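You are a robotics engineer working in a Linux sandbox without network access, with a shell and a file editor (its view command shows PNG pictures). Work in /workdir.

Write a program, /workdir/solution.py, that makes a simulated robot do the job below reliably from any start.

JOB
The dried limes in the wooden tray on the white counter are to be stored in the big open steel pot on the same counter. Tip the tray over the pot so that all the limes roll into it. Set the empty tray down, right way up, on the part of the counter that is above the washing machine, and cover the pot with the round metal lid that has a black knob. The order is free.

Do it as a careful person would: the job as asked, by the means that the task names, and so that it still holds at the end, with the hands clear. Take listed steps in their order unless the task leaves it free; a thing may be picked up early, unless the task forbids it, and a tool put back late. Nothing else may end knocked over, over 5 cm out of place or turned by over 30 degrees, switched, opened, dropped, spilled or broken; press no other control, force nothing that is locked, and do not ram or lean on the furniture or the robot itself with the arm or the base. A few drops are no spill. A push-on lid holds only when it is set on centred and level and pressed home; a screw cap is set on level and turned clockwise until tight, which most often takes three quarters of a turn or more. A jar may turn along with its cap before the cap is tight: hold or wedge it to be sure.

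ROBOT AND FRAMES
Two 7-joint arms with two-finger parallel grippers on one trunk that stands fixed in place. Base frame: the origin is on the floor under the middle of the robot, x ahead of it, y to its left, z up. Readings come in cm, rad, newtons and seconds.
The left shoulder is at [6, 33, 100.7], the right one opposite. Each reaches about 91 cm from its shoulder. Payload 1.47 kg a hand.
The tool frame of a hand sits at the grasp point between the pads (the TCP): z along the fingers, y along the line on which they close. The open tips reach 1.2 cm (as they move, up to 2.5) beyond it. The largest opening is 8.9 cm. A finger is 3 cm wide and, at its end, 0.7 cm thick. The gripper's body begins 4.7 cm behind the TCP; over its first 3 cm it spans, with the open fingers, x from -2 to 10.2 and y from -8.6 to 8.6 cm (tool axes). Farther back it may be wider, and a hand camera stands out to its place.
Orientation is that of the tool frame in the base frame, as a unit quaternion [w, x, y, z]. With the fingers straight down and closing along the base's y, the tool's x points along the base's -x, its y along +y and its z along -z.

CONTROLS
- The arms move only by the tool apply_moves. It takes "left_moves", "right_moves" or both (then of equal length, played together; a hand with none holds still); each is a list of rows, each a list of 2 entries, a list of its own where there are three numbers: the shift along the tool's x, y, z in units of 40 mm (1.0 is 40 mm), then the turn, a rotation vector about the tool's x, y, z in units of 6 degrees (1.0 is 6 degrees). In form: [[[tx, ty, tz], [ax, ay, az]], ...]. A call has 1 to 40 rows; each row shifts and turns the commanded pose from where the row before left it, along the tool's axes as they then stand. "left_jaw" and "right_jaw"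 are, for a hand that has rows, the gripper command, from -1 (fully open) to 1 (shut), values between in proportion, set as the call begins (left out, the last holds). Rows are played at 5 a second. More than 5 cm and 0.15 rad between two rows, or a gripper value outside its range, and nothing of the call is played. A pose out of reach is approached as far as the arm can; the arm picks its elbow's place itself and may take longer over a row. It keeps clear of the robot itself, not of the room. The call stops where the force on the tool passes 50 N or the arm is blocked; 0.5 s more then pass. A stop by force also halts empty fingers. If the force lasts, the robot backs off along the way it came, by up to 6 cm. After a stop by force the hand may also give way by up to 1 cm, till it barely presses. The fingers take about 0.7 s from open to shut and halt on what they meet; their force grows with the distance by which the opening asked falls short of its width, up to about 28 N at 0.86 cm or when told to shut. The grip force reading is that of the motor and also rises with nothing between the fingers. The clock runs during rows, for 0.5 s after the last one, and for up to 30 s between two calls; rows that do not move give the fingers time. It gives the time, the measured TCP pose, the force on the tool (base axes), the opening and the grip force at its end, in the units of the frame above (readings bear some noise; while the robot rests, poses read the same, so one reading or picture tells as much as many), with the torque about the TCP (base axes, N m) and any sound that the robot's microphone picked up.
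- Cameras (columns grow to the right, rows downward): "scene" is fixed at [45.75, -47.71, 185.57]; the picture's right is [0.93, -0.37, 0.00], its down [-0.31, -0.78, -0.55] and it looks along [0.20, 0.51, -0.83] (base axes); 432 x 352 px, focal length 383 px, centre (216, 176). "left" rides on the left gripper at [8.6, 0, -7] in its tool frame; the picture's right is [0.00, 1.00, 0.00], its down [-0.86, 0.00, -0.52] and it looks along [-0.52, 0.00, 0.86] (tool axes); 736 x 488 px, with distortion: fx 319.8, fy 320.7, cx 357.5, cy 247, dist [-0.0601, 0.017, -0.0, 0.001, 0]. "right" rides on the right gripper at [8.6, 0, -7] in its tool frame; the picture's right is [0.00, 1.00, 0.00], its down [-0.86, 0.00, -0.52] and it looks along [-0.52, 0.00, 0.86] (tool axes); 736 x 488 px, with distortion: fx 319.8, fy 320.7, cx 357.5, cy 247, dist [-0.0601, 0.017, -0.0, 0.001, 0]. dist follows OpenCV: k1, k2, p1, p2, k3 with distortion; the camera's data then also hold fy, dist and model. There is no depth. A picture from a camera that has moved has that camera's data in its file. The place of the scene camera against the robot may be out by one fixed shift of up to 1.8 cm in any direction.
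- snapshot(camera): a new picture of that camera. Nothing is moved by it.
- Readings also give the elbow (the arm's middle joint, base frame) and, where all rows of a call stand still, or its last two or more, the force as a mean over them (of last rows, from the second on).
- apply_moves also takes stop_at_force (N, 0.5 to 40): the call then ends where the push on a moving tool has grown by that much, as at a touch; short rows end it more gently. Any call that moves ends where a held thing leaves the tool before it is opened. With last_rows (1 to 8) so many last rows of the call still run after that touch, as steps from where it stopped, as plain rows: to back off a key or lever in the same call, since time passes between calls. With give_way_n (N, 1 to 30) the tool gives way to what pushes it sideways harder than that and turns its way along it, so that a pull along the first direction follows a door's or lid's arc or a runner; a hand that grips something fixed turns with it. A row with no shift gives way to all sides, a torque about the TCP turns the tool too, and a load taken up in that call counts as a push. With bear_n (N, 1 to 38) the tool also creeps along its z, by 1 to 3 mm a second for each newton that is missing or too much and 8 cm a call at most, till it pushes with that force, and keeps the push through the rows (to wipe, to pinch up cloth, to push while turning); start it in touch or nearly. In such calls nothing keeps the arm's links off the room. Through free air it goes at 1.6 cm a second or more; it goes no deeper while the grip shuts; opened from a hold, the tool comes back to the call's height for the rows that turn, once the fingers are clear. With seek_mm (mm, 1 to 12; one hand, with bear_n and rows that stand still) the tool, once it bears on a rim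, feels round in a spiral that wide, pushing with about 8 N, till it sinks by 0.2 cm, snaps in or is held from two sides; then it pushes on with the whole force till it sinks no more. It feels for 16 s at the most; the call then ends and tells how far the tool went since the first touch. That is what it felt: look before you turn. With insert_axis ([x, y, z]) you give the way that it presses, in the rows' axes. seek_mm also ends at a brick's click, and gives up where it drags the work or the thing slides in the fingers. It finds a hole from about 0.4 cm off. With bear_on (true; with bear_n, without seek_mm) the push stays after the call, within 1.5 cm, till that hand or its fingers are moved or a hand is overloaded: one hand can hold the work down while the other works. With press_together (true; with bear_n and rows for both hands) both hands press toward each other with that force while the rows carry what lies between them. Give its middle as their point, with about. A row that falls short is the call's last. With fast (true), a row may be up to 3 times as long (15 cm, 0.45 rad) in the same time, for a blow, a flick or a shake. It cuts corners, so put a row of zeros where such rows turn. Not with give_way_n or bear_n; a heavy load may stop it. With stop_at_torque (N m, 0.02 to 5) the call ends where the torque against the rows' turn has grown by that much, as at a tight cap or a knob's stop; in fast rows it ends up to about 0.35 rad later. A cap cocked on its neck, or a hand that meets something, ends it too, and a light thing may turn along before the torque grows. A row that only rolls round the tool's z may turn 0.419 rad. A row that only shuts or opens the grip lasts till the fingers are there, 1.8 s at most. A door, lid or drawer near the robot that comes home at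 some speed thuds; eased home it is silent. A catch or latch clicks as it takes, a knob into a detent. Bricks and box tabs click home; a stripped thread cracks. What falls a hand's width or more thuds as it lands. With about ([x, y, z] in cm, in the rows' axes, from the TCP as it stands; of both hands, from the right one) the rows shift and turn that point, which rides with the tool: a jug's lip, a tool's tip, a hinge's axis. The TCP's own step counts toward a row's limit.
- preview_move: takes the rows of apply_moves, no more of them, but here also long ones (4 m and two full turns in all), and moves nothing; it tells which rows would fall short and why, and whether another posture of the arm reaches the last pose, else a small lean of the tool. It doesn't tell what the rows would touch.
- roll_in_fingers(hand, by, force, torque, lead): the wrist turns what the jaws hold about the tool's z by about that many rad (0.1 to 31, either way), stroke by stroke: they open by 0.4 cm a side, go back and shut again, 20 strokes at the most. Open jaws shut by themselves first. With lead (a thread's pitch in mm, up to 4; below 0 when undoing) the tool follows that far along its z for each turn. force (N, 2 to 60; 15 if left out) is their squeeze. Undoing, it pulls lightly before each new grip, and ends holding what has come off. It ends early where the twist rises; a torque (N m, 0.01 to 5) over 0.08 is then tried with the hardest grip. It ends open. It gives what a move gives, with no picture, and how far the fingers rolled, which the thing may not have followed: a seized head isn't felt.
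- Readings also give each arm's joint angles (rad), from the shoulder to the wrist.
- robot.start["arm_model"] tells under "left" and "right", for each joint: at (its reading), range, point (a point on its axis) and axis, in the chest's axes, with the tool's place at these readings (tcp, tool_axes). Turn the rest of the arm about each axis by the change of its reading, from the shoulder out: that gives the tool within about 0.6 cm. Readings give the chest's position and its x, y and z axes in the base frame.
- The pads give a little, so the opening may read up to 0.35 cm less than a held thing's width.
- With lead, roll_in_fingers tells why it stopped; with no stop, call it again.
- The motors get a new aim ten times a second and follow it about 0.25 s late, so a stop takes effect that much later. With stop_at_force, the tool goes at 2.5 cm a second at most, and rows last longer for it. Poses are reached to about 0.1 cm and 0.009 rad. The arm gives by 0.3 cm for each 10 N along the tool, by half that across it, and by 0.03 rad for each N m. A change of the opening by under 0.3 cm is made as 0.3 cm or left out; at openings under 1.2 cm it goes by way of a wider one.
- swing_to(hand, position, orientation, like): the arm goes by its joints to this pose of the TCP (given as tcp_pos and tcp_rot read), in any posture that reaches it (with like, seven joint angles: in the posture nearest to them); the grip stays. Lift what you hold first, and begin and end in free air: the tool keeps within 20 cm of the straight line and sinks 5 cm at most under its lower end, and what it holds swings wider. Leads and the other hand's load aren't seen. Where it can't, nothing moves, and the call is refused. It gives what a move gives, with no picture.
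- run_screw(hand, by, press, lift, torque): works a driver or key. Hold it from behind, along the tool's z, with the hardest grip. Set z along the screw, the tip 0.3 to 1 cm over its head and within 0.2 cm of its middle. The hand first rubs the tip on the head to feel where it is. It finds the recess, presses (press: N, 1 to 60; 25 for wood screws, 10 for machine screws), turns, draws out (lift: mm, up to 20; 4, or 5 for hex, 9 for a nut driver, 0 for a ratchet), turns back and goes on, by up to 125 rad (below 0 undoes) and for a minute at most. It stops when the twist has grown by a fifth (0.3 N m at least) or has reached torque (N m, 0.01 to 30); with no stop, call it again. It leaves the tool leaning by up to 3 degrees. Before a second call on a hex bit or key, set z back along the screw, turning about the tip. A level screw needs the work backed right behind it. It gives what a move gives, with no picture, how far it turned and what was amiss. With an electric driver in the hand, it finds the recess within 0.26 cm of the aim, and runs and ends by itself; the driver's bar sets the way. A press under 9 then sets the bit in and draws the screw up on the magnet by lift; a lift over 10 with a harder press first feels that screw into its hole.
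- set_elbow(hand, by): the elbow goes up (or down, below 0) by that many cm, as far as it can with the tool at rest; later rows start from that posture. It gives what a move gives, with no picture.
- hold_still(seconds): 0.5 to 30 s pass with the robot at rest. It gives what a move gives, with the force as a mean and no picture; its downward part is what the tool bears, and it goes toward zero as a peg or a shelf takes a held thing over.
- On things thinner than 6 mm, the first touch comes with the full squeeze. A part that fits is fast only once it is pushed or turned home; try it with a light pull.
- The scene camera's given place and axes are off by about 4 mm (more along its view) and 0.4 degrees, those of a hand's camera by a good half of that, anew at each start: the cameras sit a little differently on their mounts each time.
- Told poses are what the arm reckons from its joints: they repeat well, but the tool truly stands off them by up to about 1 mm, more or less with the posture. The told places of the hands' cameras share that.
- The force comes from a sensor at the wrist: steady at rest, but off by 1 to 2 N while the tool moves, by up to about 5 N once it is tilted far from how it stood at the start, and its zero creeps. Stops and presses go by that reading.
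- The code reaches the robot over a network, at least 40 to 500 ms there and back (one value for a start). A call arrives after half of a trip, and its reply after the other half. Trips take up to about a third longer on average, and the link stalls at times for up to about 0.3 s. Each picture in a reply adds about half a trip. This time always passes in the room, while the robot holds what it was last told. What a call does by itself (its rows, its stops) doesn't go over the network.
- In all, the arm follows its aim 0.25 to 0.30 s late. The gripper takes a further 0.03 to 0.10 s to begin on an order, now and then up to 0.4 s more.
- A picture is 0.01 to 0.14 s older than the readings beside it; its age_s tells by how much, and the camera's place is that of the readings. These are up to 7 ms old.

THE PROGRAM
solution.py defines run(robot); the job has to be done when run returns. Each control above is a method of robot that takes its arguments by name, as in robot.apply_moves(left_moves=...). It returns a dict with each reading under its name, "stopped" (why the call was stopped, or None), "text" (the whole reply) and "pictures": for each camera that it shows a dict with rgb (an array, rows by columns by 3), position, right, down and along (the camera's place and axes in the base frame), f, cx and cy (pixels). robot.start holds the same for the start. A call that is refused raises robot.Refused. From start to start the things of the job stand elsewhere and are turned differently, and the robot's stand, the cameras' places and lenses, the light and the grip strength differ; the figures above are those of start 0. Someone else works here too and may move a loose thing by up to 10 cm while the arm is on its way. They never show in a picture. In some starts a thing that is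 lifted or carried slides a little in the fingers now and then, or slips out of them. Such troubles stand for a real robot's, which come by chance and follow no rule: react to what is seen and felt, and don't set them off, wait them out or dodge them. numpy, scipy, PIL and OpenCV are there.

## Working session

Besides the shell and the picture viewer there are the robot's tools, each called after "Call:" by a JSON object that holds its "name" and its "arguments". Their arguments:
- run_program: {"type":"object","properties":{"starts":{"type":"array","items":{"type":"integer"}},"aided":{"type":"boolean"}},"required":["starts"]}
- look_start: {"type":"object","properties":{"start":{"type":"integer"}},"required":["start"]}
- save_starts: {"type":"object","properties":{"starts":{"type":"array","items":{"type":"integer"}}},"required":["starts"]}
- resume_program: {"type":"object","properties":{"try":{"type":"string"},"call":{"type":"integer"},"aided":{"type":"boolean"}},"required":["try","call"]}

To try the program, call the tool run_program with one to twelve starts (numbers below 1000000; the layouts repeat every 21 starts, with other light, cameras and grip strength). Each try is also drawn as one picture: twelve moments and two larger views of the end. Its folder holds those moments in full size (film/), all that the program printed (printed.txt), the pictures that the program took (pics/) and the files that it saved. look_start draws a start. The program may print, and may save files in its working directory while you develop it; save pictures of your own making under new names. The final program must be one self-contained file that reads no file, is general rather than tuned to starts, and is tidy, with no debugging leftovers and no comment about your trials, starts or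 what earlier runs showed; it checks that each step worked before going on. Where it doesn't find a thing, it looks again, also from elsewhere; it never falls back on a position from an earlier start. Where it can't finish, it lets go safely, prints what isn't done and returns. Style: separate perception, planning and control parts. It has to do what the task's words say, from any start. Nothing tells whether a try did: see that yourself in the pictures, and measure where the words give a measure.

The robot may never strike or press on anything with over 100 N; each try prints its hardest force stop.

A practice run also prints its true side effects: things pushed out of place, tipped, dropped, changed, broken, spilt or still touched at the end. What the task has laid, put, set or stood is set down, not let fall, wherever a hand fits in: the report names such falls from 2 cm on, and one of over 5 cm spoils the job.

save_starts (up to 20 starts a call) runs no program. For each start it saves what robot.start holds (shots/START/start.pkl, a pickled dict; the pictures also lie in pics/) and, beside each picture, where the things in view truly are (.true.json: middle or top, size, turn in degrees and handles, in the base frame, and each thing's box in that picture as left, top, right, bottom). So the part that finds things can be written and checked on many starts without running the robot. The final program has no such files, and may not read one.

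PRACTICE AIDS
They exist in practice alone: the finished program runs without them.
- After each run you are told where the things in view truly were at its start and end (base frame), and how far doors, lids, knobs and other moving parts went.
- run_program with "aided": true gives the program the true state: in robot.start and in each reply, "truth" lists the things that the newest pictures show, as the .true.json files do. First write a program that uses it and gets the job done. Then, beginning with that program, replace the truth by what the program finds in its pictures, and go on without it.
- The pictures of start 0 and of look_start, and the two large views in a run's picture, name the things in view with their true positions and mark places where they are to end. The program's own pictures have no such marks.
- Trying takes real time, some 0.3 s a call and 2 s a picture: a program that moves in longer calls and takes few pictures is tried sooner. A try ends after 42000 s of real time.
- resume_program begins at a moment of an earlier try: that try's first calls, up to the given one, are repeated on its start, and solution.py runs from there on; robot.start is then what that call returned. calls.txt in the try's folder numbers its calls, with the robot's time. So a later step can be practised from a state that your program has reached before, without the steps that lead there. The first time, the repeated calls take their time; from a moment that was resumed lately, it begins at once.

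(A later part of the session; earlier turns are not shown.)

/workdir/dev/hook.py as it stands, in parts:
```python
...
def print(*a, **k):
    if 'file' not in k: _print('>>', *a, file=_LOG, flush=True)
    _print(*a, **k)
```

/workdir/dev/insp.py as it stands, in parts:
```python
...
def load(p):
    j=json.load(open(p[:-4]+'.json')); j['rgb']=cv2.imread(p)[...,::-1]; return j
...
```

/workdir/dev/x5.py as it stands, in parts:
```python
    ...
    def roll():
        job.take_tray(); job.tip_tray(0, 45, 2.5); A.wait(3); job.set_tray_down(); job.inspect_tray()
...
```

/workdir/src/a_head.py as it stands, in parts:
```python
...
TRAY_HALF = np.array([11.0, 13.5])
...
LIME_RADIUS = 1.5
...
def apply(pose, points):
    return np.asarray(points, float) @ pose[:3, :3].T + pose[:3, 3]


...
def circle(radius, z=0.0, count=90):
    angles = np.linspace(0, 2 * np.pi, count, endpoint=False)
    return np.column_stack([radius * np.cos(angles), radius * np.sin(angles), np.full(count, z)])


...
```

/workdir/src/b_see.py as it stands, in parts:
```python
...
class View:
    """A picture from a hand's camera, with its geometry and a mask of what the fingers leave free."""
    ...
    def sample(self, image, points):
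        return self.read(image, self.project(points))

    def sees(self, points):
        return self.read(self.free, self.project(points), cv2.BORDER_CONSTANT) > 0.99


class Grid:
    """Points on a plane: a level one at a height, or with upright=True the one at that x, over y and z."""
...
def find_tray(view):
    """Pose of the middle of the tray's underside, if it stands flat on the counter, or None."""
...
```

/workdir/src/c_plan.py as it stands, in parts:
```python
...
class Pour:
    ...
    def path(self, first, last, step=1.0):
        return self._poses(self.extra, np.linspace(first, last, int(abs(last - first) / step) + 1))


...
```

```bash
cd /workdir; cat src/c_plan.py src/d_move.py
```

```text
# ------------------------------------------------------------------------------------------------ planning

ARM_LENGTH, WRIST_TO_TCP, WRIST_OFFSET = 64.9, 24.7, 7.6
HAND_BODY = np.vstack([box_points((-1.5, 1.5), (-2.0, 2.0), (-4.0, 2.5), 3),
                       box_points((-3.5, 3.5), (-6.5, 6.5), (-18.0, -5.0), 6),
                       box_points((7.0, 10.2), (-2.5, 2.5), (-10.0, -5.0), 3)])
TRAY_BODY = np.vstack([tray_ring(z) for z in (0.0, 2.0, TRAY_HEIGHT)]
                      + [tray_ring(0.0) * scale for scale in (0.9, 0.8, 0.6, 0.4, 0.2)])
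LID_BODY = np.vstack([circle(LID_RADIUS, 0.5), circle(9.0, 1.5), circle(KNOB_RADIUS, KNOB_TOP, 12)])
SPOUT = np.array([*(TRAY_CORNER * (1 - np.sqrt(0.5)) - TRAY_HALF), TRAY_HEIGHT])
SPOUT_BEARING = -135.0
CARRY_Z, TRAVEL_Z = POT_RIM_Z + 3.0, POT_RIM_Z + 10.0

# The pour, by tilt: its heading against the arm's line to the pot, and how far the spout is past the pot's middle.
POUR_TILTS = [0, 30, 55, 70, 90, 105, 125]
POUR_HEADINGS = [-70, -75, -95, -104, -114, -119, -124]
POUR_REACHES = [-6.0, -4.0, 0.5, 0.5, -1.5, -2.0, -2.0]
POUR_CLEARANCE = 2.0


class ArmModel:
    """Kinematics of one arm."""

    def __init__(self, start, side):
        model = start["arm_model"][side]
        chest = pose_of(start["chest position"], np.array(start["chest axes"]).T)
        self.zero = np.array(model["at"])
        self.limits = np.array(model["range"]).T + [[0.05], [-0.05]]
        self.points = apply(chest, model["point"])
        self.axes = np.array([unit(chest[:3, :3] @ axis) for axis in model["axis"]])
        self.tool = chest @ pose_of(model["tcp"], Rotation.from_matrix(np.array(model["tool_axes"]).T).as_matrix())
        self.shoulder = apply(chest, [6.0, 33.0 if side == "left" else -33.0, 0.0])

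    def forward(self, joints):
        """The tool's pose, and a point on and the direction of each joint's axis."""
        carried, points, axes = np.eye(4), [], []
        for point, axis, angle in zip(self.points, self.axes, joints - self.zero):
            points.append(apply(carried, point))
            axes.append(carried[:3, :3] @ axis)
            rotation = Rotation.from_rotvec(axis * angle).as_matrix()
            carried = carried @ pose_of(point - rotation @ point, rotation)
        return carried @ self.tool, np.array(points), np.array(axes)

    def working_posture(self, pose):
        """Joint angles for the pose with the elbow up and the wrist unwound."""
        joints = np.array([0.0, -0.5, 0.0, 2.0, 0.0, 0.6, 0.0])
        for _ in range(60):
            tool, points, axes = self.forward(joints)
            error = np.r_[(pose - tool)[:3, 3] / 30, tool[:3, :3] @ rotation_between(tool, pose)]
            if np.linalg.norm(error) < 1e-3:
                break
            jacobian = np.vstack([np.cross(axes, tool[:3, 3] - points).T / 30, axes.T])
            step = jacobian.T @ np.linalg.solve(jacobian @ jacobian.T + 2e-3 * np.eye(6), error)
            joints = np.clip(joints + step * min(1, 0.4 / np.abs(step).max()), *self.limits)
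        return joints

    def spare_reach(self, *poses):
        """How far the arm is from being stretched out, at the worst of the poses."""
        poses = np.array(poses)
        wrist = poses[:, :3, 3] - WRIST_TO_TCP * poses[:, :3, 2] - self.shoulder
        along = np.sum(wrist * poses[:, :3, 2], axis=1)
        across = np.sqrt(np.maximum(np.sum(wrist ** 2, axis=1) - along ** 2, 0))
        return ARM_LENGTH - np.hypot(along, across - WRIST_OFFSET).max()

    def bearing_to(self, pose):
        return bearing(pose[:3, 3] - self.shoulder)


def subdivided(poses, step, turn_step=6.0):
    """Waypoints from the first pose through the others, no farther apart than the steps."""
    waypoints = []
    for here, goal in zip(poses, poses[1:]):
        offset, rotation = (goal - here)[:3, 3], rotation_between(here, goal)
        count = int(max(np.linalg.norm(offset) / step, np.degrees(np.linalg.norm(rotation)) / turn_step)) + 1
        waypoints += [moved(here, offset * share) @ pose_of((0, 0, 0), Rotation.from_rotvec(rotation * share).as_matrix())
                      for share in np.arange(1, count + 1) / count]
    return waypoints


def hand_pose(position, heading, lean):
    """Fingers leaning from straight down toward the heading and closing level, with the camera on top."""
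    return shift(*position) @ turn("z", heading) @ turn("y", -lean) @ turn("x", 180)


def viewpoint(eye, heading, lean):
    return hand_pose(eye, heading, lean) @ shift(*-CAMERA_PLACE)


def at_height(pose, z):
    return moved(pose, UP * (z - pose[2, 3]))


def facing(model, pose):
    """The place of the pose, level and turned along the arm's line to it."""
    return shift(*pose[:3, 3]) @ turn("z", model.bearing_to(pose))


def pot_clearance(points, pot):
    """Least distance from the points to the pot's wall and handles."""
    local = apply(inverse(pot), points)
    to_wall = np.hypot(np.hypot(local[:, 0], local[:, 1]) - POT_RIM_RADIUS, np.maximum(local[:, 2], 0)).min() - 0.3
    return min(to_wall, np.linalg.norm(local[:, None] - POT_HANDLES, axis=2).min() - 0.6)


def shaft_clearance(points, pot):
    """The same for points that go straight up or down past the pot; below zero if one is over it."""
    local = apply(inverse(pot), points)[:, :2]
    return min(np.linalg.norm(local, axis=1).min() - POT_RADIUS,
               np.linalg.norm(local[:, None] - POT_HANDLES[:, :2], axis=2).min() - 0.6)


def sidestep(points, pot, wanted):
    """The level shift away from the pot after which the points can go straight up."""
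    away = unit((points.mean(axis=0) - pot[:3, 3]) * [1, 1, 0])
    return next((away * length for length in np.arange(0, 7, 0.5)
                 if shaft_clearance(points + away * length, pot) >= wanted), away * 7)


def tipped_tray(tilt, height):
    """The tray tipped by its spout corner, in a frame at the middle of the pot's rim with x along the pour."""
    return (shift(np.interp(tilt, POUR_TILTS, POUR_REACHES), 0, height) @ turn("y", tilt)
            @ turn("z", -SPOUT_BEARING) @ shift(*-SPOUT))


@functools.cache
def spout_heights():
    """For each tilt, the least height of the spout over the rim at which the tray stays clear of the pot."""
    def clear(tilt, height):
        return pot_clearance(apply(tipped_tray(tilt, height), TRAY_BODY), turn("z", 90)) >= POUR_CLEARANCE

    tilts = np.arange(0.0, POUR_TILTS[-1] + 1, 5)
    return tilts, [next((h + 0.25 for h in np.arange(7, -4.6, -0.25) if not clear(tilt, h)), -4.5) for tilt in tilts]


class Pour:
    """Tray poses that tip it over the pot, headed so that the arm has reach to spare."""

    def __init__(self, model, pot, grip):
        def spare_reach(extra):
            return model.spare_reach(*(turned_tray @ grip for turned_tray in self._poses(extra, POUR_TILTS + [40])))

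        self.frame = facing(model, pot)
        self.extra = max(range(-24, 25, 4), key=lambda extra: min(2.5, spare_reach(extra)) - 0.02 * abs(extra))
        self.spare_reach = spare_reach(self.extra)

    def _poses(self, extra, tilts):
        return [self.frame @ turn("z", extra + np.interp(tilt, POUR_TILTS, POUR_HEADINGS))
                @ tipped_tray(tilt, np.interp(tilt, *spout_heights())) for tilt in tilts]

    def path(self, first, last, step=1.0):
        return self._poses(self.extra, np.linspace(first, last, int(abs(last - first) / step) + 1))


def tray_grips(model, tray, pot):
    """Poses of the hand in the tray's frame, astride its left end wall at several places, best first."""
    def spare_reach(grip):
        return min(1.0, model.spare_reach(tray @ grip, moved(tray @ grip, UP * 12)), Pour(model, pot, grip).spare_reach)

    for along in (-0.5, -3.5, 2.0, -5.5):
        yield max((hand_pose((along, TRAY_HALF[1] - 0.25, 3.3), 0, lean) for lean in (25, 32, 39, 46, 53)),
                  key=spare_reach)


def distance_to_tray(tray, point):
    outside = np.abs(apply(inverse(tray), point)[:2]) - (TRAY_HALF - TRAY_CORNER)
    return np.linalg.norm(np.maximum(outside, 0)) - TRAY_CORNER


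def overhang(tray, washer):
    """How far the tray stands out over the washing machine's sides or front."""
    x, y, _ = apply(tray, TRAY_RIM).T
    return max(np.abs(y - washer.middle).max() - WASHER_HALF_WIDTH, washer.front - x.min(), 0)


def tray_place(model, grip, pot, washer, obstacles, blocked):
    """The free place in reach at which most of the tray is over the washing machine, or None.

    Obstacles are pairs of a point and the radius that has to stay free round it; blocked places are not tried again.
    """
    places = []
    for yaw, half_depth, half_width in ((0, *TRAY_HALF), (90, *TRAY_HALF[::-1])):
        for x in np.arange(washer.front + half_depth + 4, washer.front + COUNTER_DEPTH - half_depth - 6, 1.5):
            for y in np.arange(half_width + 2 - WASHER_HALF_WIDTH, WASHER_HALF_WIDTH, 0.5):
                share_outside = max(0, abs(y) + half_width - WASHER_HALF_WIDTH) / half_width
                places.append((share_outside + 0.006 * abs(x - washer.front - 20), x, washer.middle + y, yaw))
    for _, x, y, yaw in sorted(places):
        tray = shift(x, y, COUNTER_Z) @ turn("z", yaw)
        if (distance_to_tray(tray, pot[:3, 3]) > POT_RADIUS + 1.5
                and all(distance_to_tray(tray, point) > radius for point, radius in obstacles)
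                and all(np.linalg.norm(tray[:3, 3] - point) > 5 for point in blocked)
                and model.spare_reach(tray @ grip, moved(tray @ grip, UP * 17)) > 1.5
                and shaft_clearance(apply(tray, TRAY_RIM), pot) > 1.5
                and pot_clearance(apply(tray @ grip, HAND_BODY), pot) > 3.0):
            return tray
    return None


def grip_slip(first, second):
    """How far the tray's wall has sunk out of the fingers, and how far it has turned in them."""
    return second[2, 3] - first[2, 3], np.degrees(np.linalg.norm(rotation_between(first, second)))


def pinch(lean, height):
    """Pose of the hand round a small thing at the origin, with the pads' low corners at that height."""
    return hand_pose([0.5, 0, height] - apply(hand_pose((0, 0, 0), 0, lean), [-1.5, 0, 2.3]), 0, lean)


def knob_grip(model, *places):
    """Pose of the hand in the lid's frame, leaning just enough to reach all the places."""
    def spare_reach(grip):
        return model.spare_reach(*(moved(facing(model, place) @ grip, UP * height)
                                   for place in places for height in (0, 5)))

    return max((pinch(lean, KNOB_TOP - 1.8) for lean in range(55, 76, 4)), key=lambda grip: min(spare_reach(grip), 2.5))


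def lime_grip(model, lime, pot, obstacles):
    """Pose of the hand round a lime on the counter, clear of the pot and the obstacles' points, or None."""
    place = facing(model, shift(lime[0], lime[1], COUNTER_Z))
    open_hand = np.vstack([HAND_BODY, box_points((-1.5, 1.5), (-3.3, 3.3), (-2.0, 2.3), 3)])
    options = itertools.product(range(-90, 91, 15), range(10, 66, 11))
    for heading, lean in sorted(options, key=lambda option: abs(option[0]) + option[1]):
        hand = place @ turn("z", heading) @ pinch(lean, 0.5)
        points = np.vstack([apply(moved(hand, UP * height), open_hand) for height in (0, 4, 8)])
        if (model.spare_reach(hand, at_height(hand, TRAVEL_Z)) > 1.0 and pot_clearance(points, pot) > 0.5
                and np.linalg.norm(points[:, None] - obstacles, axis=2).min() > 0.8):
            return hand
    return None


# ------------------------------------------------------------------------------------------------- control

STILL = [[0.0, 0.0, 0.0], [0.0, 0.0, 0.0]]


class Arm:
    """One arm with its latest readings, and whether it is meant to be holding something."""

    def __init__(self, robot, side):
        self.robot, self.side = robot, side
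        self.model = ArmModel(robot.start, side)
        self.holding = False
        self._note(robot.start)

    def _note(self, reply):
        w, x, y, z = reply[self.side + "_tcp_rot"]
        self.pose = pose_of(reply[self.side + "_tcp_pos"], Rotation.from_quat([x, y, z, w]).as_matrix())
        self.joints = np.array(reply[self.side + "_joint angles"])
        self.opening = reply[self.side + "_gripper_width"]
        self.stopped = reply.get("stopped")
        if self.holding and self.opening < 0.12:
            self.holding = False
            raise Setback(f"what the {self.side} hand held has slipped out")

    def _play(self, rows, **options):
        for first in range(0, len(rows), 40):
            moves = {self.side + "_moves": np.array(rows[first:first + 40]).tolist()}
            self._note(self.robot.apply_moves(**moves, **options))
            if self.stopped:
                break

    def _follow(self, waypoints, **options):
        self._play([[(inverse(here) @ goal)[:3, 3] / 4, np.degrees(rotation_between(here, goal)) / 6]
                    for here, goal in zip([self.pose] + waypoints, waypoints)], **options)

    def _jaw(self, opening):
        return {} if opening is None else {self.side + "_jaw": float(np.clip(1 - 2 * opening / FULL_OPENING, -1, 1))}

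    def move(self, *poses, step=3.0, turn_step=6.0, opening=None):
        """Goes through the poses on straight lines, and makes sure that it has arrived.

        Near a singular posture the joints may lag and end the call; the rest is then tried once more at half the pace.
        """
        waypoints = subdivided([self.pose, *poses], step, turn_step)
        self._follow(waypoints, **self._jaw(opening))
        if self.stopped and "blocked" in self.stopped:
            reached = np.argmin([gap_between(self.pose, waypoint) for waypoint in waypoints])
            self._follow(subdivided([self.pose, *waypoints[reached:]], step / 2, turn_step / 2))
        if self.stopped or not self.is_at(poses[-1]):
            raise Setback(f"the {self.side} hand did not get where it was sent ({self.stopped or 'out of reach'})")

    def feel(self, offset, force, step=0.45):
        """Moves by the offset until a touch of that force; tells whether there was one."""
        self._follow(subdivided([self.pose, moved(self.pose, offset)], step), stop_at_force=force)
        return bool(self.stopped)

    def wait(self, rows=3):
        self._play([STILL] * rows)

    def open(self, opening):
        self.holding = False
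        self._play([STILL] * 3, **self._jaw(opening))

    def shut(self, least, most):
        """Shuts the fingers; tells whether they hold something of a width in that range."""
        self._play([STILL] * 5, **self._jaw(0))
        self.holding = least <= self.opening <= most
        return self.holding

    def swing(self, pose):
        """Goes to the pose by the joints, ending in the working posture."""
        x, y, z, w = Rotation.from_matrix(pose[:3, :3]).as_quat().tolist()
        self._note(self.robot.swing_to(hand=self.side, position=pose[:3, 3].tolist(), orientation=[w, x, y, z],
                                       like=self.model.working_posture(pose).tolist()))

    def travel(self, pose, opening=None):
        """Takes the hand to the pose over the top of everything on the counter."""
        if self.pose[2, 3] < TRAVEL_Z - 1:
            self._follow(subdivided([self.pose, at_height(self.pose, TRAVEL_Z)], 3.0))
        if pose[2, 3] < TRAVEL_Z:
            self.move(at_height(pose, TRAVEL_Z), pose, opening=opening)
        elif not self.is_at(pose) or (opening is not None and abs(opening - self.opening) > 0.3):
            self.move(pose, opening=opening)

    def is_wound_up(self):
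        return np.abs(self.joints - self.model.working_posture(self.pose)).max() > 0.6

    def is_at(self, pose):
        return gap_between(self.pose, pose) < 1.2 and np.linalg.norm(rotation_between(self.pose, pose)) < 0.07

    def look(self):
        return View(self.robot.snapshot(camera=self.side)["pictures"][self.side], self.opening)
```

```bash
cd /workdir; cat src/e_job.py; cat dev/insp.py dev/hook.py dev/mont.py
```

```text
# ------------------------------------------------------------------------------------------------- the job

HOME = {"right": viewpoint((48, -14, 132), 0, 55), "left": viewpoint((45, 33, 132), 0, 55)}
LOOKOUTS = [("left", viewpoint((60, 36, 132), -15, 48)), ("right", viewpoint((60, -24, 132), 15, 48)),
            ("left", viewpoint((36, 26, 130), 0, 38)), ("right", viewpoint((36, -12, 130), 0, 38))]
WALL_OPENING, KNOB_OPENING, LIME_OPENING = 2.2, 6.5, 5.0


class Job:
    """Looks, takes the next step that is still needed, and looks again until none is."""

    def __init__(self, robot):
        self.robot = robot
        self.failures = (Setback, robot.Refused)
        self.left, self.right = Arm(robot, "left"), Arm(robot, "right")
        self.arms = {"left": self.left, "right": self.right}
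        self.views = {}
        self.washer = self.pot = self.tray = self.lid = None
        self.strays, self.fumbled, self.blocked = [], [], []
        self.tray_grip = self.lid_grip = None
        self.tray_set_at, self.lid_set_down = None, False
        self.tray_empty, self.pot_filled, self.pot_in_place = False, False, True
        self.pours = self.regrips = self.coverings = 0

    # The order of the work

    def work(self):
        setbacks = 0
        for _ in range(30):
            try:
                self.survey()
                step = self.next_step()
                if step is None:
                    return
                step()
            except self.failures as reason:
                print(f"Setback: {reason}")
                self.let_go()
                setbacks += 1
                if setbacks == 10:
                    return

    def next_step(self):
        if self.tray_empty is None:
            return self.inspect_tray
        must_gather = any(self.worth_trying(lime) for lime in self.strays)
        must_pour = not self.tray_empty and self.pours < 5
        if self.is_covered() and (must_gather or must_pour or not self.pot_in_place):
            return self.uncover_pot
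        if must_gather:
            return self.gather_stray
        if must_pour:
            return self.empty_tray
        if not self.tray_is_placed():
            return self.move_tray
        return None if self.lid_is_placed() else self.cover_pot

    def not_done(self):
        checks = {"the tray is not known to be empty": self.tray_empty,
                  "no limes were seen in the pot": self.pot_filled,
                  f"{len(self.strays)} lime(s) lie on the counter": not self.strays,
                  "the tray is not set down above the washing machine": self.tray_is_placed(),
                  "the pot is not covered": self.lid_is_placed()}
        return [text for text, passed in checks.items() if not passed]

    def is_covered(self):
        return self.lid is not None and self.lid[2, 3] > COUNTER_Z + POT_HEIGHT / 2

    def tray_is_placed(self):
        return (self.tray is not None and self.tray_set_at is not None
                and overhang(self.tray, self.washer) < overhang(self.tray_set_at, self.washer) + 2.0)

    def lid_is_placed(self):
        return (self.is_covered() and self.lid_set_down and self.pot_in_place
                and gap_between(self.lid, self.pot) < 0.3 + 0.3 * min(self.coverings, 3))

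    def worth_trying(self, lime):
        return sum(np.linalg.norm(lime - place) < 2.5 for place in self.fumbled) < 2

    def let_go(self):
        """Puts down what a hand still holds, and takes both hands clear."""
        for arm, put_down in ((self.left, self.set_tray_down), (self.right, self.return_lid)):
            with contextlib.suppress(*self.failures):
                if arm.holding and (self.tray_grip if arm is self.left else self.lid_grip) is not None:
                    put_down()
            with contextlib.suppress(*self.failures):
                if arm.holding:
                    arm.feel(UP * (COUNTER_Z - arm.pose[2, 3]), 7)
                    arm.open(arm.opening + 2)
        self.tray_grip = self.lid_grip = None
        for arm in (self.right, self.left):
            with contextlib.suppress(*self.failures):
                self.go_home(arm)

    def go_home(self, arm):
        with contextlib.suppress(Setback):
            arm.travel(HOME[arm.side], opening=FULL_OPENING)
        if not arm.is_at(HOME[arm.side]) or arm.is_wound_up():
            arm.swing(HOME[arm.side])

    # Looking

    def survey(self):
        for arm in (self.right, self.left):
            if self.views:
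                self.go_home(arm)
            else:
                arm.swing(HOME[arm.side])
        self.views = {side: arm.look() for side, arm in self.arms.items()}
        self.tray = self.lid = None
        if self.washer is None:
            first_views = [View(self.robot.start["pictures"][side], FULL_OPENING) for side in self.arms]
            self.washer = self.find("washing machine", find_washer, first_views)
        from_right = [self.views["right"], self.views["left"]]
        self.lid = self.find("lid", find_lid, from_right)
        if self.is_covered() and self.pot is not None:
            self.pot_in_place = all(pot_stands_at(view, self.pot) for view in from_right)
        else:
            self.pot, self.pot_in_place = self.find("pot", find_pot, from_right), True
        self.tray = self.find("tray", find_tray, from_right[::-1])
        for view in from_right:
            self.note_strays(view)

    def find(self, name, finder, views):
        """What the finder makes of the first view that shows the thing, going to other viewpoints if need be."""
        for view in itertools.chain(views, (self.look_from(*lookout) for lookout in LOOKOUTS)):
            found = finder(view)
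            if found is not None:
                return found
        raise Setback(f"the {name} is not to be seen standing as it should")

    def look_from(self, side, pose):
        self.arms[side].travel(pose, opening=FULL_OPENING)
        view = self.arms[side].look()
        self.go_home(self.arms[side])
        return view

    def strays_in(self, view):
        return find_strays(view, self.washer, [apply(self.pot, POT_HULL), apply(self.tray, TRAY_BODY)])

    def note_strays(self, view):
        self.strays += [lime for lime in self.strays_in(view)
                        if all(np.linalg.norm(lime - other) > 2.2 for other in self.strays)]

    def follow_pot(self, view):
        """Tells whether the view shows the pot in another place, and takes note of that place."""
        pot = find_pot(view)
        has_moved = pot is not None and gap_between(pot, self.pot) > 1.5
        if has_moved:
            self.pot = pot
        return has_moved

    def watch_tray(self):
        """Sees with the right hand's camera how the tray lies in the left hand, and whether the pot has moved."""
        view = self.right.look()
        self.follow_pot(view)
        grip = held_tray(view, self.left.pose, self.tray_grip)
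        if grip is not None:
            self.tray_grip = grip
        return grip is not None

    # The tray

    def empty_tray(self):
        self.check_hold(self.take_tray())
        self.tip_tray(0, 40, 1.6)
        self.follow_pot(self.right.look())
        self.pours += 1
        self.tip_tray(40, POUR_TILTS[-1], 1.3)
        self.left.wait()
        self.tray_empty = None
        self.set_tray_down()
        self.inspect_tray()

    def inspect_tray(self):
        self.left.travel(viewpoint(self.tray[:3, 3] + [-10, 0, 32], 0, 36), opening=FULL_OPENING)
        view = self.left.look()
        tray = fit_flat_tray(view, self.tray)
        if tray is None:
            raise Setback("the tray is no longer where it was seen")
        self.tray, self.tray_empty = tray, bool(lime_evidence(view, tray) < 0.25)
        self.note_strays(view)

    def move_tray(self):
        self.take_tray()
        self.set_tray_down()

    def take_tray(self):
        """Takes the tray by its end wall and lifts it above the pot's rim; gives the grip as it was taken."""
        arm = self.left
        self.right.travel(viewpoint(self.pot[:3, 3] + [-20, -40, 31.5], 67, 88), opening=FULL_OPENING)
        if not any(self.straddle_wall(grip) for grip in tray_grips(arm.model, self.tray, self.pot)):
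            raise Setback("the fingers do not get down astride the tray's wall")
        if not arm.shut(0.15, 0.7):
            arm.open(WALL_OPENING + arm.opening)
            raise Setback("the fingers did not close on the tray's wall")
        self.tray_set_at = None
        taken_at = arm.pose
        self.tray_grip = first_grip = inverse(self.tray) @ taken_at
        aside = self.lift(arm, self.tray, TRAY_RIM)
        if not self.watch_tray():
            self.tray_grip = None
            arm.move(aside, moved(taken_at, UP * 2), step=1.5)
            raise Setback("the tray does not lie in the hand as it should")
        return first_grip

    def straddle_wall(self, grip):
        """Lowers the open fingers on both sides of the wall; tells whether they got down past the limes."""
        arm = self.left
        arm.travel(moved(self.tray @ grip, UP * 9), opening=WALL_OPENING)
        expected, self.tray = self.tray, fit_flat_tray(arm.look(), self.tray)
        if self.tray is None or gap_between(self.tray, expected) > 2.5:
            raise Setback("the tray is no longer where it was seen")
        hand = self.tray @ grip
        arm.move(moved(hand, UP * 4.6))
        arm.feel(-UP * 4.6, 5)
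        return arm.pose[2, 3] < hand[2, 3] + 0.4

    def lift(self, arm, thing, outline):
        """Lifts a thing to the carrying height without brushing the pot; gives the pose from which it went up."""
        start = arm.pose
        arm.move(moved(start, UP * 1.5), step=0.5)
        aside = moved(arm.pose, sidestep(apply(thing, outline), self.pot, 2.0) * (thing[2, 3] < POT_RIM_Z - 1))
        arm.move(aside, moved(aside, UP * (CARRY_Z - thing[2, 3] - 1.5)), step=1.4)
        return aside

    def check_hold(self, first_grip):
        sunk, turned = grip_slip(first_grip, self.tray_grip)
        if self.regrips < 2 and (sunk > 1.3 or turned > 9):
            self.regrips += 1
            raise Setback("the tray has slid in the fingers and has to be taken anew")

    def tip_tray(self, first, last, pace, raised=0.0):
        path = Pour(self.left.model, self.pot, self.tray_grip).path(first, last, pace)
        self.left.move(*(moved(tray @ self.tray_grip, UP * raised) for tray in path), step=2.5, turn_step=5.5)

    def set_tray_down(self):
        arm = self.left
        tilt = tilt_of(arm.pose @ inverse(self.tray_grip))
        if tilt > 12:
            self.tip_tray(tilt, 0, 4.0, raised=2.0)
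        for _ in range(3):
            place = self.hover_with_tray()
            hand = place @ self.tray_grip
            arm.move(moved(hand, UP * 2.5), step=1.6)
            if arm.feel(-UP * 4.5, 6) and arm.pose[2, 3] < hand[2, 3] + 1.6:
                arm.open(WALL_OPENING)
                self.tray, self.tray_set_at, self.tray_grip = place, place, None
                arm.move(moved(arm.pose, UP * 6))
                return
            self.blocked.append(place[:3, 3])
            arm.move(at_height(place, CARRY_Z) @ self.tray_grip, step=1.6)
        raise Setback("the tray does not come to rest on the counter")

    def hover_with_tray(self):
        """Carries the tray over the place where it is to stand, and gives that place."""
        for look_again in (True, False):
            obstacles = ([(self.lid[:3, 3], LID_RADIUS + 1.5)] + [(lime, LIME_RADIUS + 1) for lime in self.strays])
            place = tray_place(self.left.model, self.tray_grip, self.pot, self.washer, obstacles, self.blocked)
            if place is None:
                raise Setback("there is no room for the tray above the washing machine")
            self.left.move(at_height(place, CARRY_Z + 1) @ self.tray_grip, step=2.0, turn_step=4.5)
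            if look_again:
                self.watch_tray()
        return place

    # Limes that missed the pot

    def gather_stray(self):
        """Puts a loose lime back in the tray, or in the pot if the hand that has it does not reach the tray."""
        lime = self.strays.pop(next(index for index, lime in enumerate(self.strays) if self.worth_trying(lime)))
        self.fumbled.append(lime)
        obstacles = np.vstack([apply(self.tray, TRAY_BODY[:360]), apply(self.lid, LID_BODY)])
        plans = ((arm, lime_grip(arm.model, lime, self.pot, obstacles)) for arm in (self.left, self.right))
        arm, hand = next((plan for plan in plans if plan[1] is not None), (None, None))
        if arm is None:
            print("A lime lies where no hand can take it")
            return
        other = self.right if arm is self.left else self.left
        other.travel(moved(HOME[other.side], [0, 18 if other is self.left else -28, 0]))
        arm.travel(moved(hand, UP * 9), opening=FULL_OPENING)
        seen = min(self.strays_in(arm.look()), key=lambda found: np.linalg.norm(found - lime), default=None)
        if seen is None or np.linalg.norm(seen - lime) > 2.5:
            return
        hand = moved(hand, seen - lime)
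        arm.move(moved(hand, UP * 4), opening=LIME_OPENING)
        arm.feel(-UP * 4, 5)
        if not arm.shut(1.2, 4.5):
            arm.open(LIME_OPENING)
            return
        over_tray, over_pot = (facing(arm.model, place) @ pinch(lean, 4.0)
                               for place, lean in ((self.tray, 40), (self.pot, 60)))
        if arm.model.spare_reach(over_tray, at_height(over_tray, TRAVEL_Z)) > 1.0:
            arm.travel(over_tray)
            arm.feel(-UP * 2.8, 3)
            self.tray_empty = False
        else:
            arm.travel(over_pot)
        arm.open(LIME_OPENING)

    # The lid

    def inspect_pot(self, grip):
        """Looks into the pot for the limes, and round it for any that have missed."""
        arm = self.right
        arm.travel(moved(facing(arm.model, self.pot) @ shift(-9.5) @ grip, UP * 11), opening=FULL_OPENING)
        view = arm.look()
        if self.follow_pot(view):
            raise Setback("the pot is no longer where it was seen")
        self.pot_filled = pot_holds_limes(view, self.pot)
        self.note_strays(view)

    def cover_pot(self):
        grip = knob_grip(self.right.model, self.lid, self.pot)
        if self.is_covered():
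            correction = level_offset(self.lid, self.pot)
            self.take_lid(grip)
            self.set_lid_down(moved(self.lid, correction))
        else:
            self.inspect_pot(grip)
            if any(self.worth_trying(lime) for lime in self.strays):
                return
            self.take_lid(grip)
            if self.follow_pot(self.left.look()):
                raise Setback("the pot is no longer where it was seen")
            self.set_lid_down(self.pot)
        self.coverings += 1

    def uncover_pot(self):
        place = shift(self.washer.front + 17, self.lid[1, 3] - 36, COUNTER_Z)
        self.take_lid(knob_grip(self.right.model, self.lid, place))
        self.set_lid_down(place)

    def return_lid(self):
        aside = sidestep(apply(self.lid, LID_BODY), self.pot, 1.5) * (not self.is_covered())
        self.set_lid_down(moved(self.lid, aside))

    def take_lid(self, grip):
        arm = self.right
        self.go_home(arm)
        arm.swing(facing(arm.model, self.lid) @ grip @ shift(3, 0, -9))
        seen = find_lid(arm.look())
        if seen is None or gap_between(seen, self.lid) > 2.5:
            raise Setback("the lid is no longer where it was seen")
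        self.lid = facing(arm.model, seen)
        arm.move(moved(self.lid @ grip, UP * 3), opening=KNOB_OPENING)
        arm.feel(-UP * 3, 5)
        if not arm.shut(2.9, 4.3):
            arm.open(KNOB_OPENING)
            raise Setback("the fingers did not close on the lid's knob")
        self.lid_set_down = False
        self.lid_grip = inverse(self.lid) @ arm.pose
        self.lift(arm, self.lid, circle(LID_RADIUS + 0.2))

    def set_lid_down(self, place):
        arm = self.right
        place = facing(arm.model, place)
        arm.move(at_height(place, CARRY_Z) @ self.lid_grip, step=1.6)
        grip = held_lid(arm.look(), arm.pose, self.lid_grip)
        hand = place @ self.lid_grip
        if grip is not None:
            hand = moved(hand, level_offset(arm.pose @ inverse(grip), place))
        arm.move(moved(hand, UP * 2.5), step=1.6)
        if not arm.feel(-UP * 4, 8, step=0.3):
            raise Setback("the lid found no support")
        arm.open(KNOB_OPENING)
        self.lid_grip, self.lid_set_down = None, True
        arm.move(moved(arm.pose, UP * 4))


def run(robot):
    job = Job(robot)
    job.work()
    job.let_go()
    missing = job.not_done()
    print("Not done: " + "; ".join(missing) if missing else "Done.")
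import glob,json,os,sys,re,pickle
sys.path.insert(0,'/workdir')
import numpy as np, cv2
def load(p):
    j=json.load(open(p[:-4]+'.json')); j['rgb']=cv2.imread(p)[...,::-1]; return j
def inspections(d):
    out=[]
    for p in sorted(glob.glob(d+'/pics/*_left.png')):
        j=json.load(open(p[:-4]+'.json'))
        if abs(j['position'][2]-119.5)<0.6 and j['along'][2]<-0.98: out.append(p)
    return out
if __name__=='__main__':
    for d in sorted(glob.glob('runs/0[123]*')):
        if os.path.exists(d+'/log.txt'):
            ev=re.findall(r'lime_evidence ([0-9.]+)',open(d+'/log.txt').read())
            if ev: print(d[5:],[os.path.basename(p)[:3] for p in inspections(d)],[e[:4] for e in ev])


# ---- dev hook
_LOG = open('log.txt', 'w')
def L(*a): print(*a, file=_LOG, flush=True)
def _s(o):
    if isinstance(o, np.ndarray) and o.shape == (4, 4):
        return f'{np.round(o[:3,3],2).tolist()} yaw {yaw_of(o):.1f} tilt {tilt_of(o):.1f}'
    if isinstance(o, np.ndarray): return str(np.round(o, 2).tolist())
    if isinstance(o, list): return '[' + ', '.join(map(_s, o)) + ']'
    return str(o)
_last = [None]
def _wrap(name):
    f = globals()[name]
    def g(*a, **k):
        o = f(*a, **k); t = _last[0]; _last[0] = None
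        L('    ', name, _s(o), '' if t is None else f'| z{t.pose[2,3]:.2f} {np.round(t.values,2).tolist()} s{t.support:.2f} v{t.seen:.2f}'); return o
    globals()[name] = g
_fs = fit_shape
def fit_shape(*a, **k):
    o = _fs(*a, **k); _last[0] = o._replace(pose=o.pose.copy()); return o
for _n in ('find_pot', 'find_lid', 'fit_flat_tray', 'held_tray', 'held_lid', 'find_washer', 'tray_place', 'find_strays', 'lime_evidence', 'pot_holds_limes', 'pot_stands_at', 'find_any_lid', 'find_any_tray'):
    if _n in globals(): _wrap(_n)
class _Robot:
    def __init__(s, r): s.r = r; s.start = r.start; s.Refused = r.Refused; s.n = 0; s.p = 0
    def __getattr__(s, name):
        def g(**k):
            s.n += 1
            o = getattr(s.r, name)(**k)
            if name == 'snapshot': s.p += 1
            if name == 'snapshot':
                T = o.get('truth', [])
                lim = [t['centre'] for t in T if t['name'] == 'dried lime']
                L(s.n, 'snap', k['camera'], *[(t['name'][-4:], t['centre'], t['yaw'], t['tilt']) for t in T if t['name'] != 'dried lime'], *([lim] if globals().get('LIMES') else []))
            else:
                h = k.get('hand') or ('left' if 'left_moves' in k else 'right')
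                L(s.n, name[:5], h[0], len(k.get(h + '_moves', [])), *[f'{a}={b:.2f}' for a, b in k.items() if isinstance(b, (int, float))], 't', o['t'], o[h + '_tcp_pos'], 'f', o.get(h + '_mean force', o[h + '_contact_force']), 'q', ' '.join(f'{q:.1f}' for q in o[h + '_joint angles']), 'w', o[h + '_gripper_width'], (o['stopped'] or '')[:60], o.get('sound', '') or '')
            return o
        return g
_run = run
def run(robot):
    import traceback
    try: _run(_Robot(robot))
    except Exception: print('CRASH', traceback.format_exc()[-500:])
_print = print
def print(*a, **k):
    if 'file' not in k: _print('>>', *a, file=_LOG, flush=True)
    _print(*a, **k)
import sys,cv2,numpy as np,os
# mont.py out cols scale files...
out,cols,sc=sys.argv[1],int(sys.argv[2]),float(sys.argv[3])
ims=[]
for f in sys.argv[4:]:
    im=cv2.imread(f); im=cv2.resize(im,(int(736*sc),int(736*sc*im.shape[0]/im.shape[1])),interpolation=cv2.INTER_AREA if 736*sc<im.shape[1] else cv2.INTER_CUBIC)
    cv2.putText(im,f.split('/')[1][:14]+' '+os.path.basename(f)[:-4],(3,14),0,0.45,(0,255,0),1); ims.append(im)
h=max(i.shape[0] for i in ims); ims=[cv2.copyMakeBorder(i,0,h-i.shape[0],0,0,0) for i in ims]
while len(ims)%cols: ims.append(np.zeros_like(ims[0]))
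cv2.imwrite(out,np.vstack([np.hstack(ims[i:i+cols]) for i in range(0,len(ims),cols)]))
```

```bash
cd /workdir; python3 dev/mont.py v/a.png 3 0.7 runs/031_start12/pics/312_left.png runs/031_start12/pics/340_left.png runs/031_start12/pics/369_left.png runs/030_start13/pics/280_left.png runs/029_start9/pics/224_left.png runs/025_start10/pics/048_left.png
```

```text
(no output)
```

View /workdir/v/a.png

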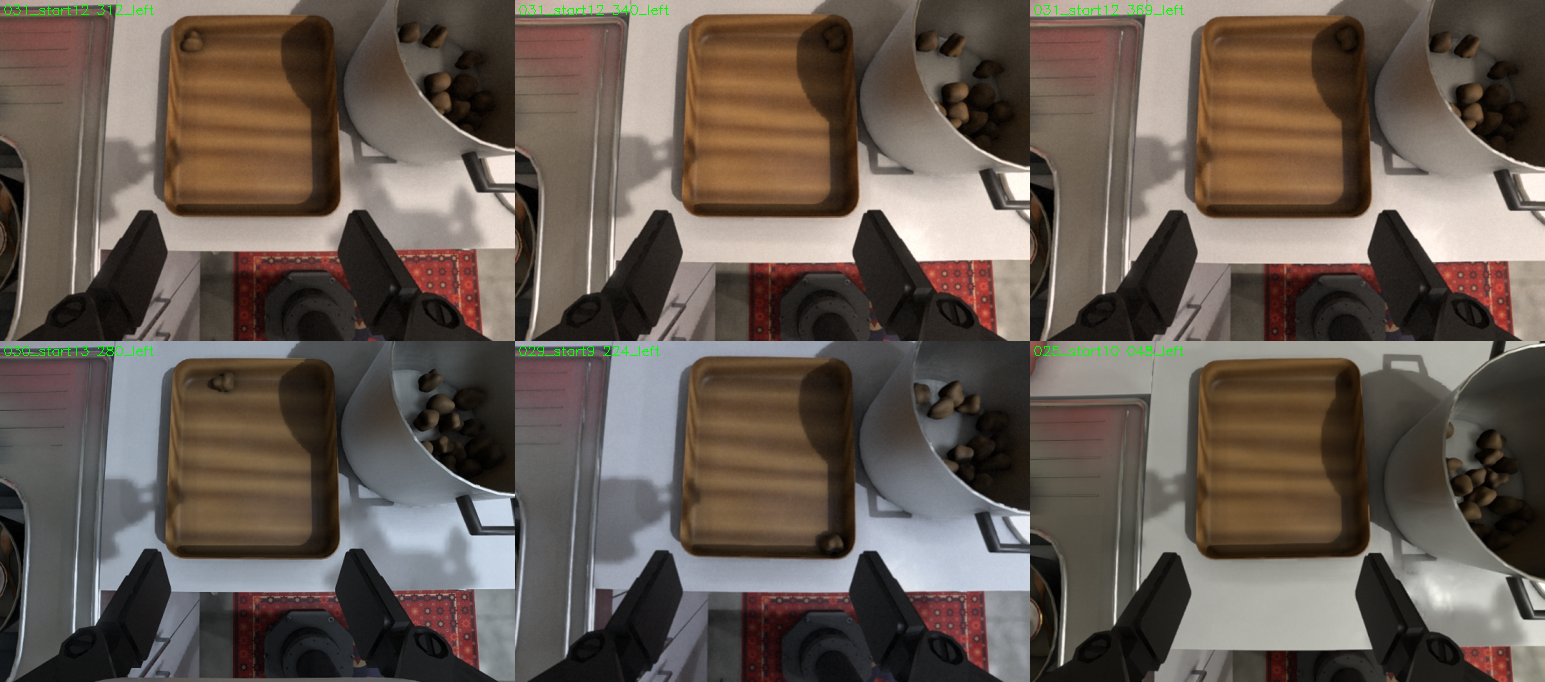

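```bash
cd /workdir; cat src/a_head.py src/b_see.py src/c_plan.py > /tmp/m.py; cat > dev/limeset.py <<'E'
import sys; sys.path[:0]=['/tmp','/workdir/dev']
from m import *
from insp import load
import pickle,os
EMPTY='016_start0/041 017_start2/079 017_start3/040 017_start4/039 017_start5/040 017_start6/039 017_start7/099 019_start3/040 025_start10/048 025_start11/056 025_start12/039 025_start13/041 025_start2/040 025_start7/040 025_start8/039 025_start9/063 026_start4/060 027_start4/139 028_start5/106 028_start7/106 029_start12/056 029_start13/058 029_start9/074'.split()
ONE='029_start12/094 029_start12/120 029_start12/227 029_start13/086 029_start13/196 029_start9/102 029_start9/224 030_start13/280 030_start13/308 030_start13/337 031_start12/312 031_start12/340 031_start12/369 028_start5/069 028_start7/069'.split()
def get(n):
    d,k=n.split('/'); v=View(load(f'/workdir/runs/{d}/pics/{k}_left.png'),8.87)
    return v,find_tray(v)
E
cat > /tmp/t.py <<'E'
import sys; sys.path[:0]=['/workdir/dev']
from limeset import *
tiles=[]
for n in ONE[:13]+EMPTY[::4]:
    v,t=get(n)
    if t is None: print('none',n); continue
    g=Grid((-14,14),(-16.5,16.5),1.5,cell=0.2); P=apply(t,g.points)
    rgb=v.sample(v.rgb,P)
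    r,gr,b=np.moveaxis(cv2.GaussianBlur(rgb,(0,0),1.5),2,0)
    s=(r-b)/(r+gr+b+1)
    m=np.median(s[20:-20,20:-20])
    a=np.clip(rgb*1.5,0,255)[...,::-1].astype(np.uint8)
    c=cv2.cvtColor(np.clip(128+(s/m-1)*400,0,255).astype(np.uint8),cv2.COLOR_GRAY2BGR)
    tiles.append(np.vstack([a,c]))
while len(tiles)%10: tiles.append(tiles[0]*0)
cv2.imwrite('v/a.png',np.vstack([np.hstack(tiles[i:i+10]) for i in range(0,len(tiles),10)]))
E
python3 /tmp/t.py
```

```text
(no output)
```

View /workdir/v/a.png

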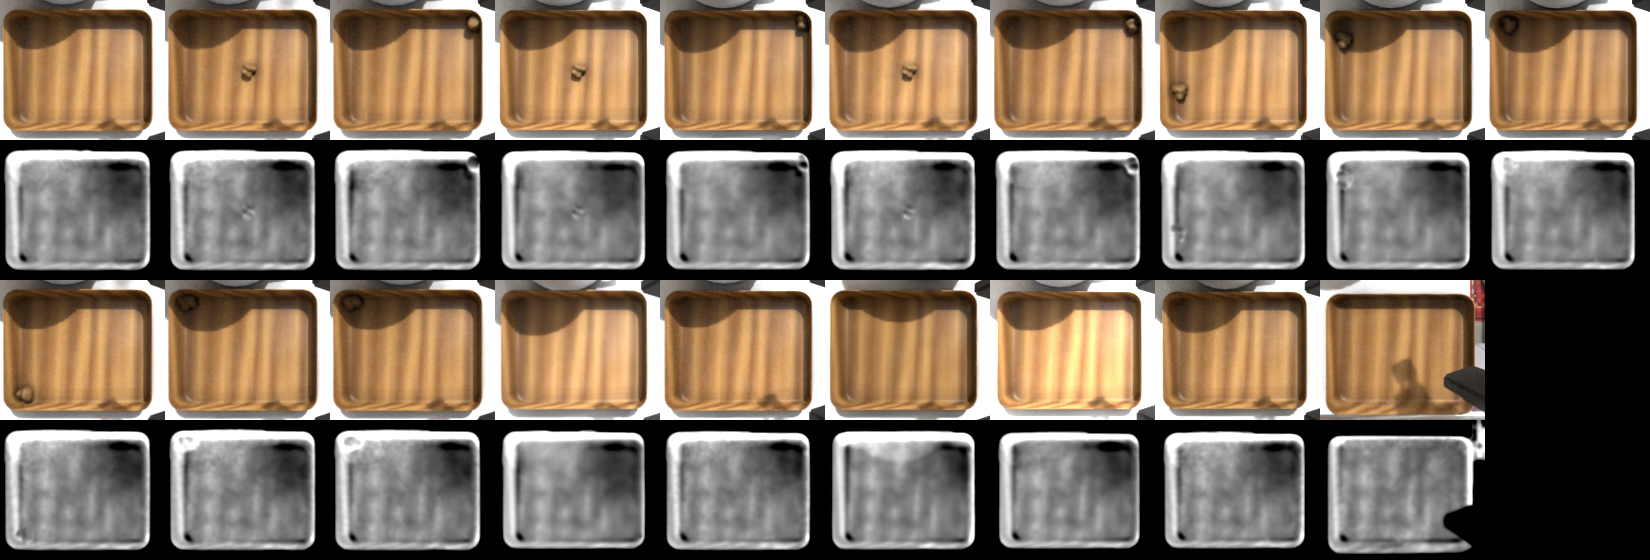

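```bash
cd /workdir; cat > /tmp/t.py <<'E'
import sys; sys.path[:0]=['/workdir/dev']
from limeset import *
ONE.remove('029_start12/094'); EMPTY.append('029_start12/094')
D=[(n,*get(n)) for n in ONE+EMPTY]
def ev(view,tray,blur,q,radii,inset,mode):
    grid = Grid((-14, 14), (-16.5, 16.5), LIME_RADIUS, cell=0.15)
    points = apply(tray, grid.points)
    grey = cv2.GaussianBlur(view.sample(view.grey, points), (0, 0), blur)
    gx,gy=np.gradient(grey,grid.cell)
    ds=[]
    for dx,dy,_ in circle(1,count=16):
        s=gx*dx+gy*dy
        if mode=='abs': s=np.abs(s)
        elif mode=='neg': s=-s
        elif mode=='dir': s=np.abs(s)-np.abs(-gx*dy+gy*dx)*0.5
        ds.append(np.max([np.roll(s,(-round(r*dx/grid.cell),-round(r*dy/grid.cell)),axis=(0,1)) for r in radii],axis=0))
    e=np.sort(ds,axis=0)[q[0]:q[1]].mean(axis=0)
    inside = np.all(np.abs(grid.points[..., :2]) < TRAY_HALF - inset, axis=-1) & view.sees(points)
    return np.max(cv2.GaussianBlur(e.astype(np.float32),(0,0),1)*inside)
for mode in('abs','dir','pos'):
 for blur in (0.7,1.3):
  for q in((0,4),(2,6),(4,8)):
    for radii in (np.arange(0.6,1.9,.15),np.arange(0.9,2.2,.15)):
      for inset in (1.6,2.2):
        r=np.array([ev(v,t,blur,q,radii,inset,mode) for n,v,t in D]); a,b=r[:len(ONE)],r[len(ONE):]
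        print(mode,blur,q,round(radii[0],1),inset,'one',np.sort(a)[:3].round(2),'empty',np.sort(b)[-3:].round(2),'ratio %.2f'%(a.min()/b.max()))
E
python3 /tmp/t.py | sort -k1,1 -t'o' | awk '{print $NF, $0}' | sort -rn | head -12
```

```text
1.67 dir 0.7 (0, 4) 0.9 1.6 one [0.38 0.42 0.43] empty [0.21 0.22 0.23] ratio 1.67
1.56 dir 1.3 (0, 4) 0.9 2.2 one [0.19 0.2  0.2 ] empty [0.12 0.12 0.12] ratio 1.56
1.56 dir 1.3 (0, 4) 0.9 1.6 one [0.29 0.32 0.35] empty [0.17 0.18 0.19] ratio 1.56
1.50 dir 1.3 (0, 4) 0.6 2.2 one [0.2  0.22 0.22] empty [0.12 0.12 0.13] ratio 1.50
1.41 dir 0.7 (2, 6) 0.9 1.6 one [0.57 0.57 0.57] empty [0.34 0.35 0.4 ] ratio 1.41
1.41 abs 0.7 (0, 4) 0.9 1.6 one [0.5  0.52 0.54] empty [0.32 0.33 0.35] ratio 1.41
1.36 dir 0.7 (2, 6) 0.6 1.6 one [0.45 0.47 0.57] empty [0.3  0.33 0.33] ratio 1.36
1.32 abs 1.3 (0, 4) 0.6 2.2 one [0.36 0.37 0.37] empty [0.24 0.24 0.28] ratio 1.32
1.30 abs 1.3 (0, 4) 0.9 1.6 one [0.39 0.4  0.45] empty [0.28 0.29 0.3 ] ratio 1.30
1.30 abs 1.3 (0, 4) 0.6 1.6 one [0.36 0.37 0.38] empty [0.25 0.28 0.28] ratio 1.30
1.28 dir 0.7 (0, 4) 0.9 2.2 one [0.24 0.24 0.24] empty [0.16 0.17 0.18] ratio 1.28
1.28 dir 0.7 (0, 4) 0.6 1.6 one [0.28 0.33 0.41] empty [0.2  0.2  0.22] ratio 1.28
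```

```bash
cd /workdir; cat > /tmp/t.py <<'E'
import sys; sys.path[:0]=['/workdir/dev']
from limeset import *
ONE.remove('029_start12/094'); EMPTY.append('029_start12/094')
D=[(n,*get(n)) for n in ONE+EMPTY]
def ev(view,tray,blur,q,radii,inset,w,post):
    grid = Grid((-14, 14), (-16.5, 16.5), LIME_RADIUS, cell=0.15)
    points = apply(tray, grid.points)
    grey = cv2.GaussianBlur(view.sample(view.grey, points), (0, 0), blur)
    gx,gy=np.gradient(grey,grid.cell)
    ds=[]
    for dx,dy,_ in circle(1,count=16):
        s=np.abs(gx*dx+gy*dy)-np.abs(-gx*dy+gy*dx)*w
        ds.append(np.max([np.roll(s,(-round(r*dx/grid.cell),-round(r*dy/grid.cell)),axis=(0,1)) for r in radii],axis=0))
    e=np.sort(ds,axis=0)[q[0]:q[1]].mean(axis=0)
    inside = np.all(np.abs(grid.points[..., :2]) < TRAY_HALF - inset, axis=-1) & view.sees(points)
    return np.max(cv2.GaussianBlur(e.astype(np.float32),(0,0),post)*inside)
for w in(0.3,0.6,1.0):
 for blur in (0.5,1.0):
  for q in((0,1),(0,2),(0,4)):
    for radii in (np.arange(0.9,2.2,.15),np.arange(1.1,2.0,.15),np.arange(0.9,2.6,.15)):
      for inset,post in ((1.6,1),(1.6,2),(1.3,1.5)):
        r=np.array([ev(v,t,blur,q,radii,inset,w,post) for n,v,t in D]); a,b=r[:len(ONE)],r[len(ONE):]
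        print(w,blur,q,round(radii[0],1),round(radii[-1],1),inset,post,'one',np.sort(a)[:3].round(2),'empty',np.sort(b)[-3:].round(2),'ratio %.2f'%(a.min()/b.max()))
E
python3 /tmp/t.py | awk '{print $NF, $0}' | sort -rn | head -12
```

```text
1.75 0.6 0.5 (0, 4) 0.9 2.1 1.6 1 one [0.4  0.43 0.44] empty [0.22 0.22 0.23] ratio 1.75
1.74 0.6 1.0 (0, 4) 0.9 2.6 1.6 1 one [0.38 0.38 0.4 ] empty [0.19 0.22 0.22] ratio 1.74
1.72 0.6 1.0 (0, 4) 0.9 2.1 1.6 1 one [0.31 0.34 0.37] empty [0.18 0.18 0.18] ratio 1.72
1.69 1.0 1.0 (0, 4) 0.9 2.1 1.3 1.5 one [0.25 0.25 0.27] empty [0.14 0.14 0.15] ratio 1.69
1.65 1.0 1.0 (0, 4) 0.9 2.1 1.6 2 one [0.21 0.23 0.24] empty [0.11 0.12 0.13] ratio 1.65
1.65 1.0 0.5 (0, 4) 0.9 2.1 1.6 1 one [0.32 0.32 0.32] empty [0.15 0.19 0.19] ratio 1.65
1.65 0.3 0.5 (0, 4) 0.9 2.1 1.6 1 one [0.48 0.49 0.51] empty [0.28 0.29 0.29] ratio 1.65
1.59 1.0 1.0 (0, 4) 0.9 2.6 1.6 1 one [0.31 0.33 0.33] empty [0.14 0.17 0.19] ratio 1.59
1.59 1.0 1.0 (0, 4) 0.9 2.1 1.6 1 one [0.23 0.27 0.3 ] empty [0.12 0.13 0.15] ratio 1.59
1.59 0.6 1.0 (0, 4) 0.9 2.1 1.6 2 one [0.28 0.3  0.31] empty [0.16 0.16 0.17] ratio 1.59
1.59 0.6 0.5 (0, 4) 0.9 2.6 1.6 1 one [0.44 0.46 0.47] empty [0.25 0.26 0.28] ratio 1.59
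1.59 0.3 1.0 (0, 2) 0.9 2.6 1.6 1 one [0.35 0.38 0.4 ] empty [0.19 0.19 0.22] ratio 1.59
```

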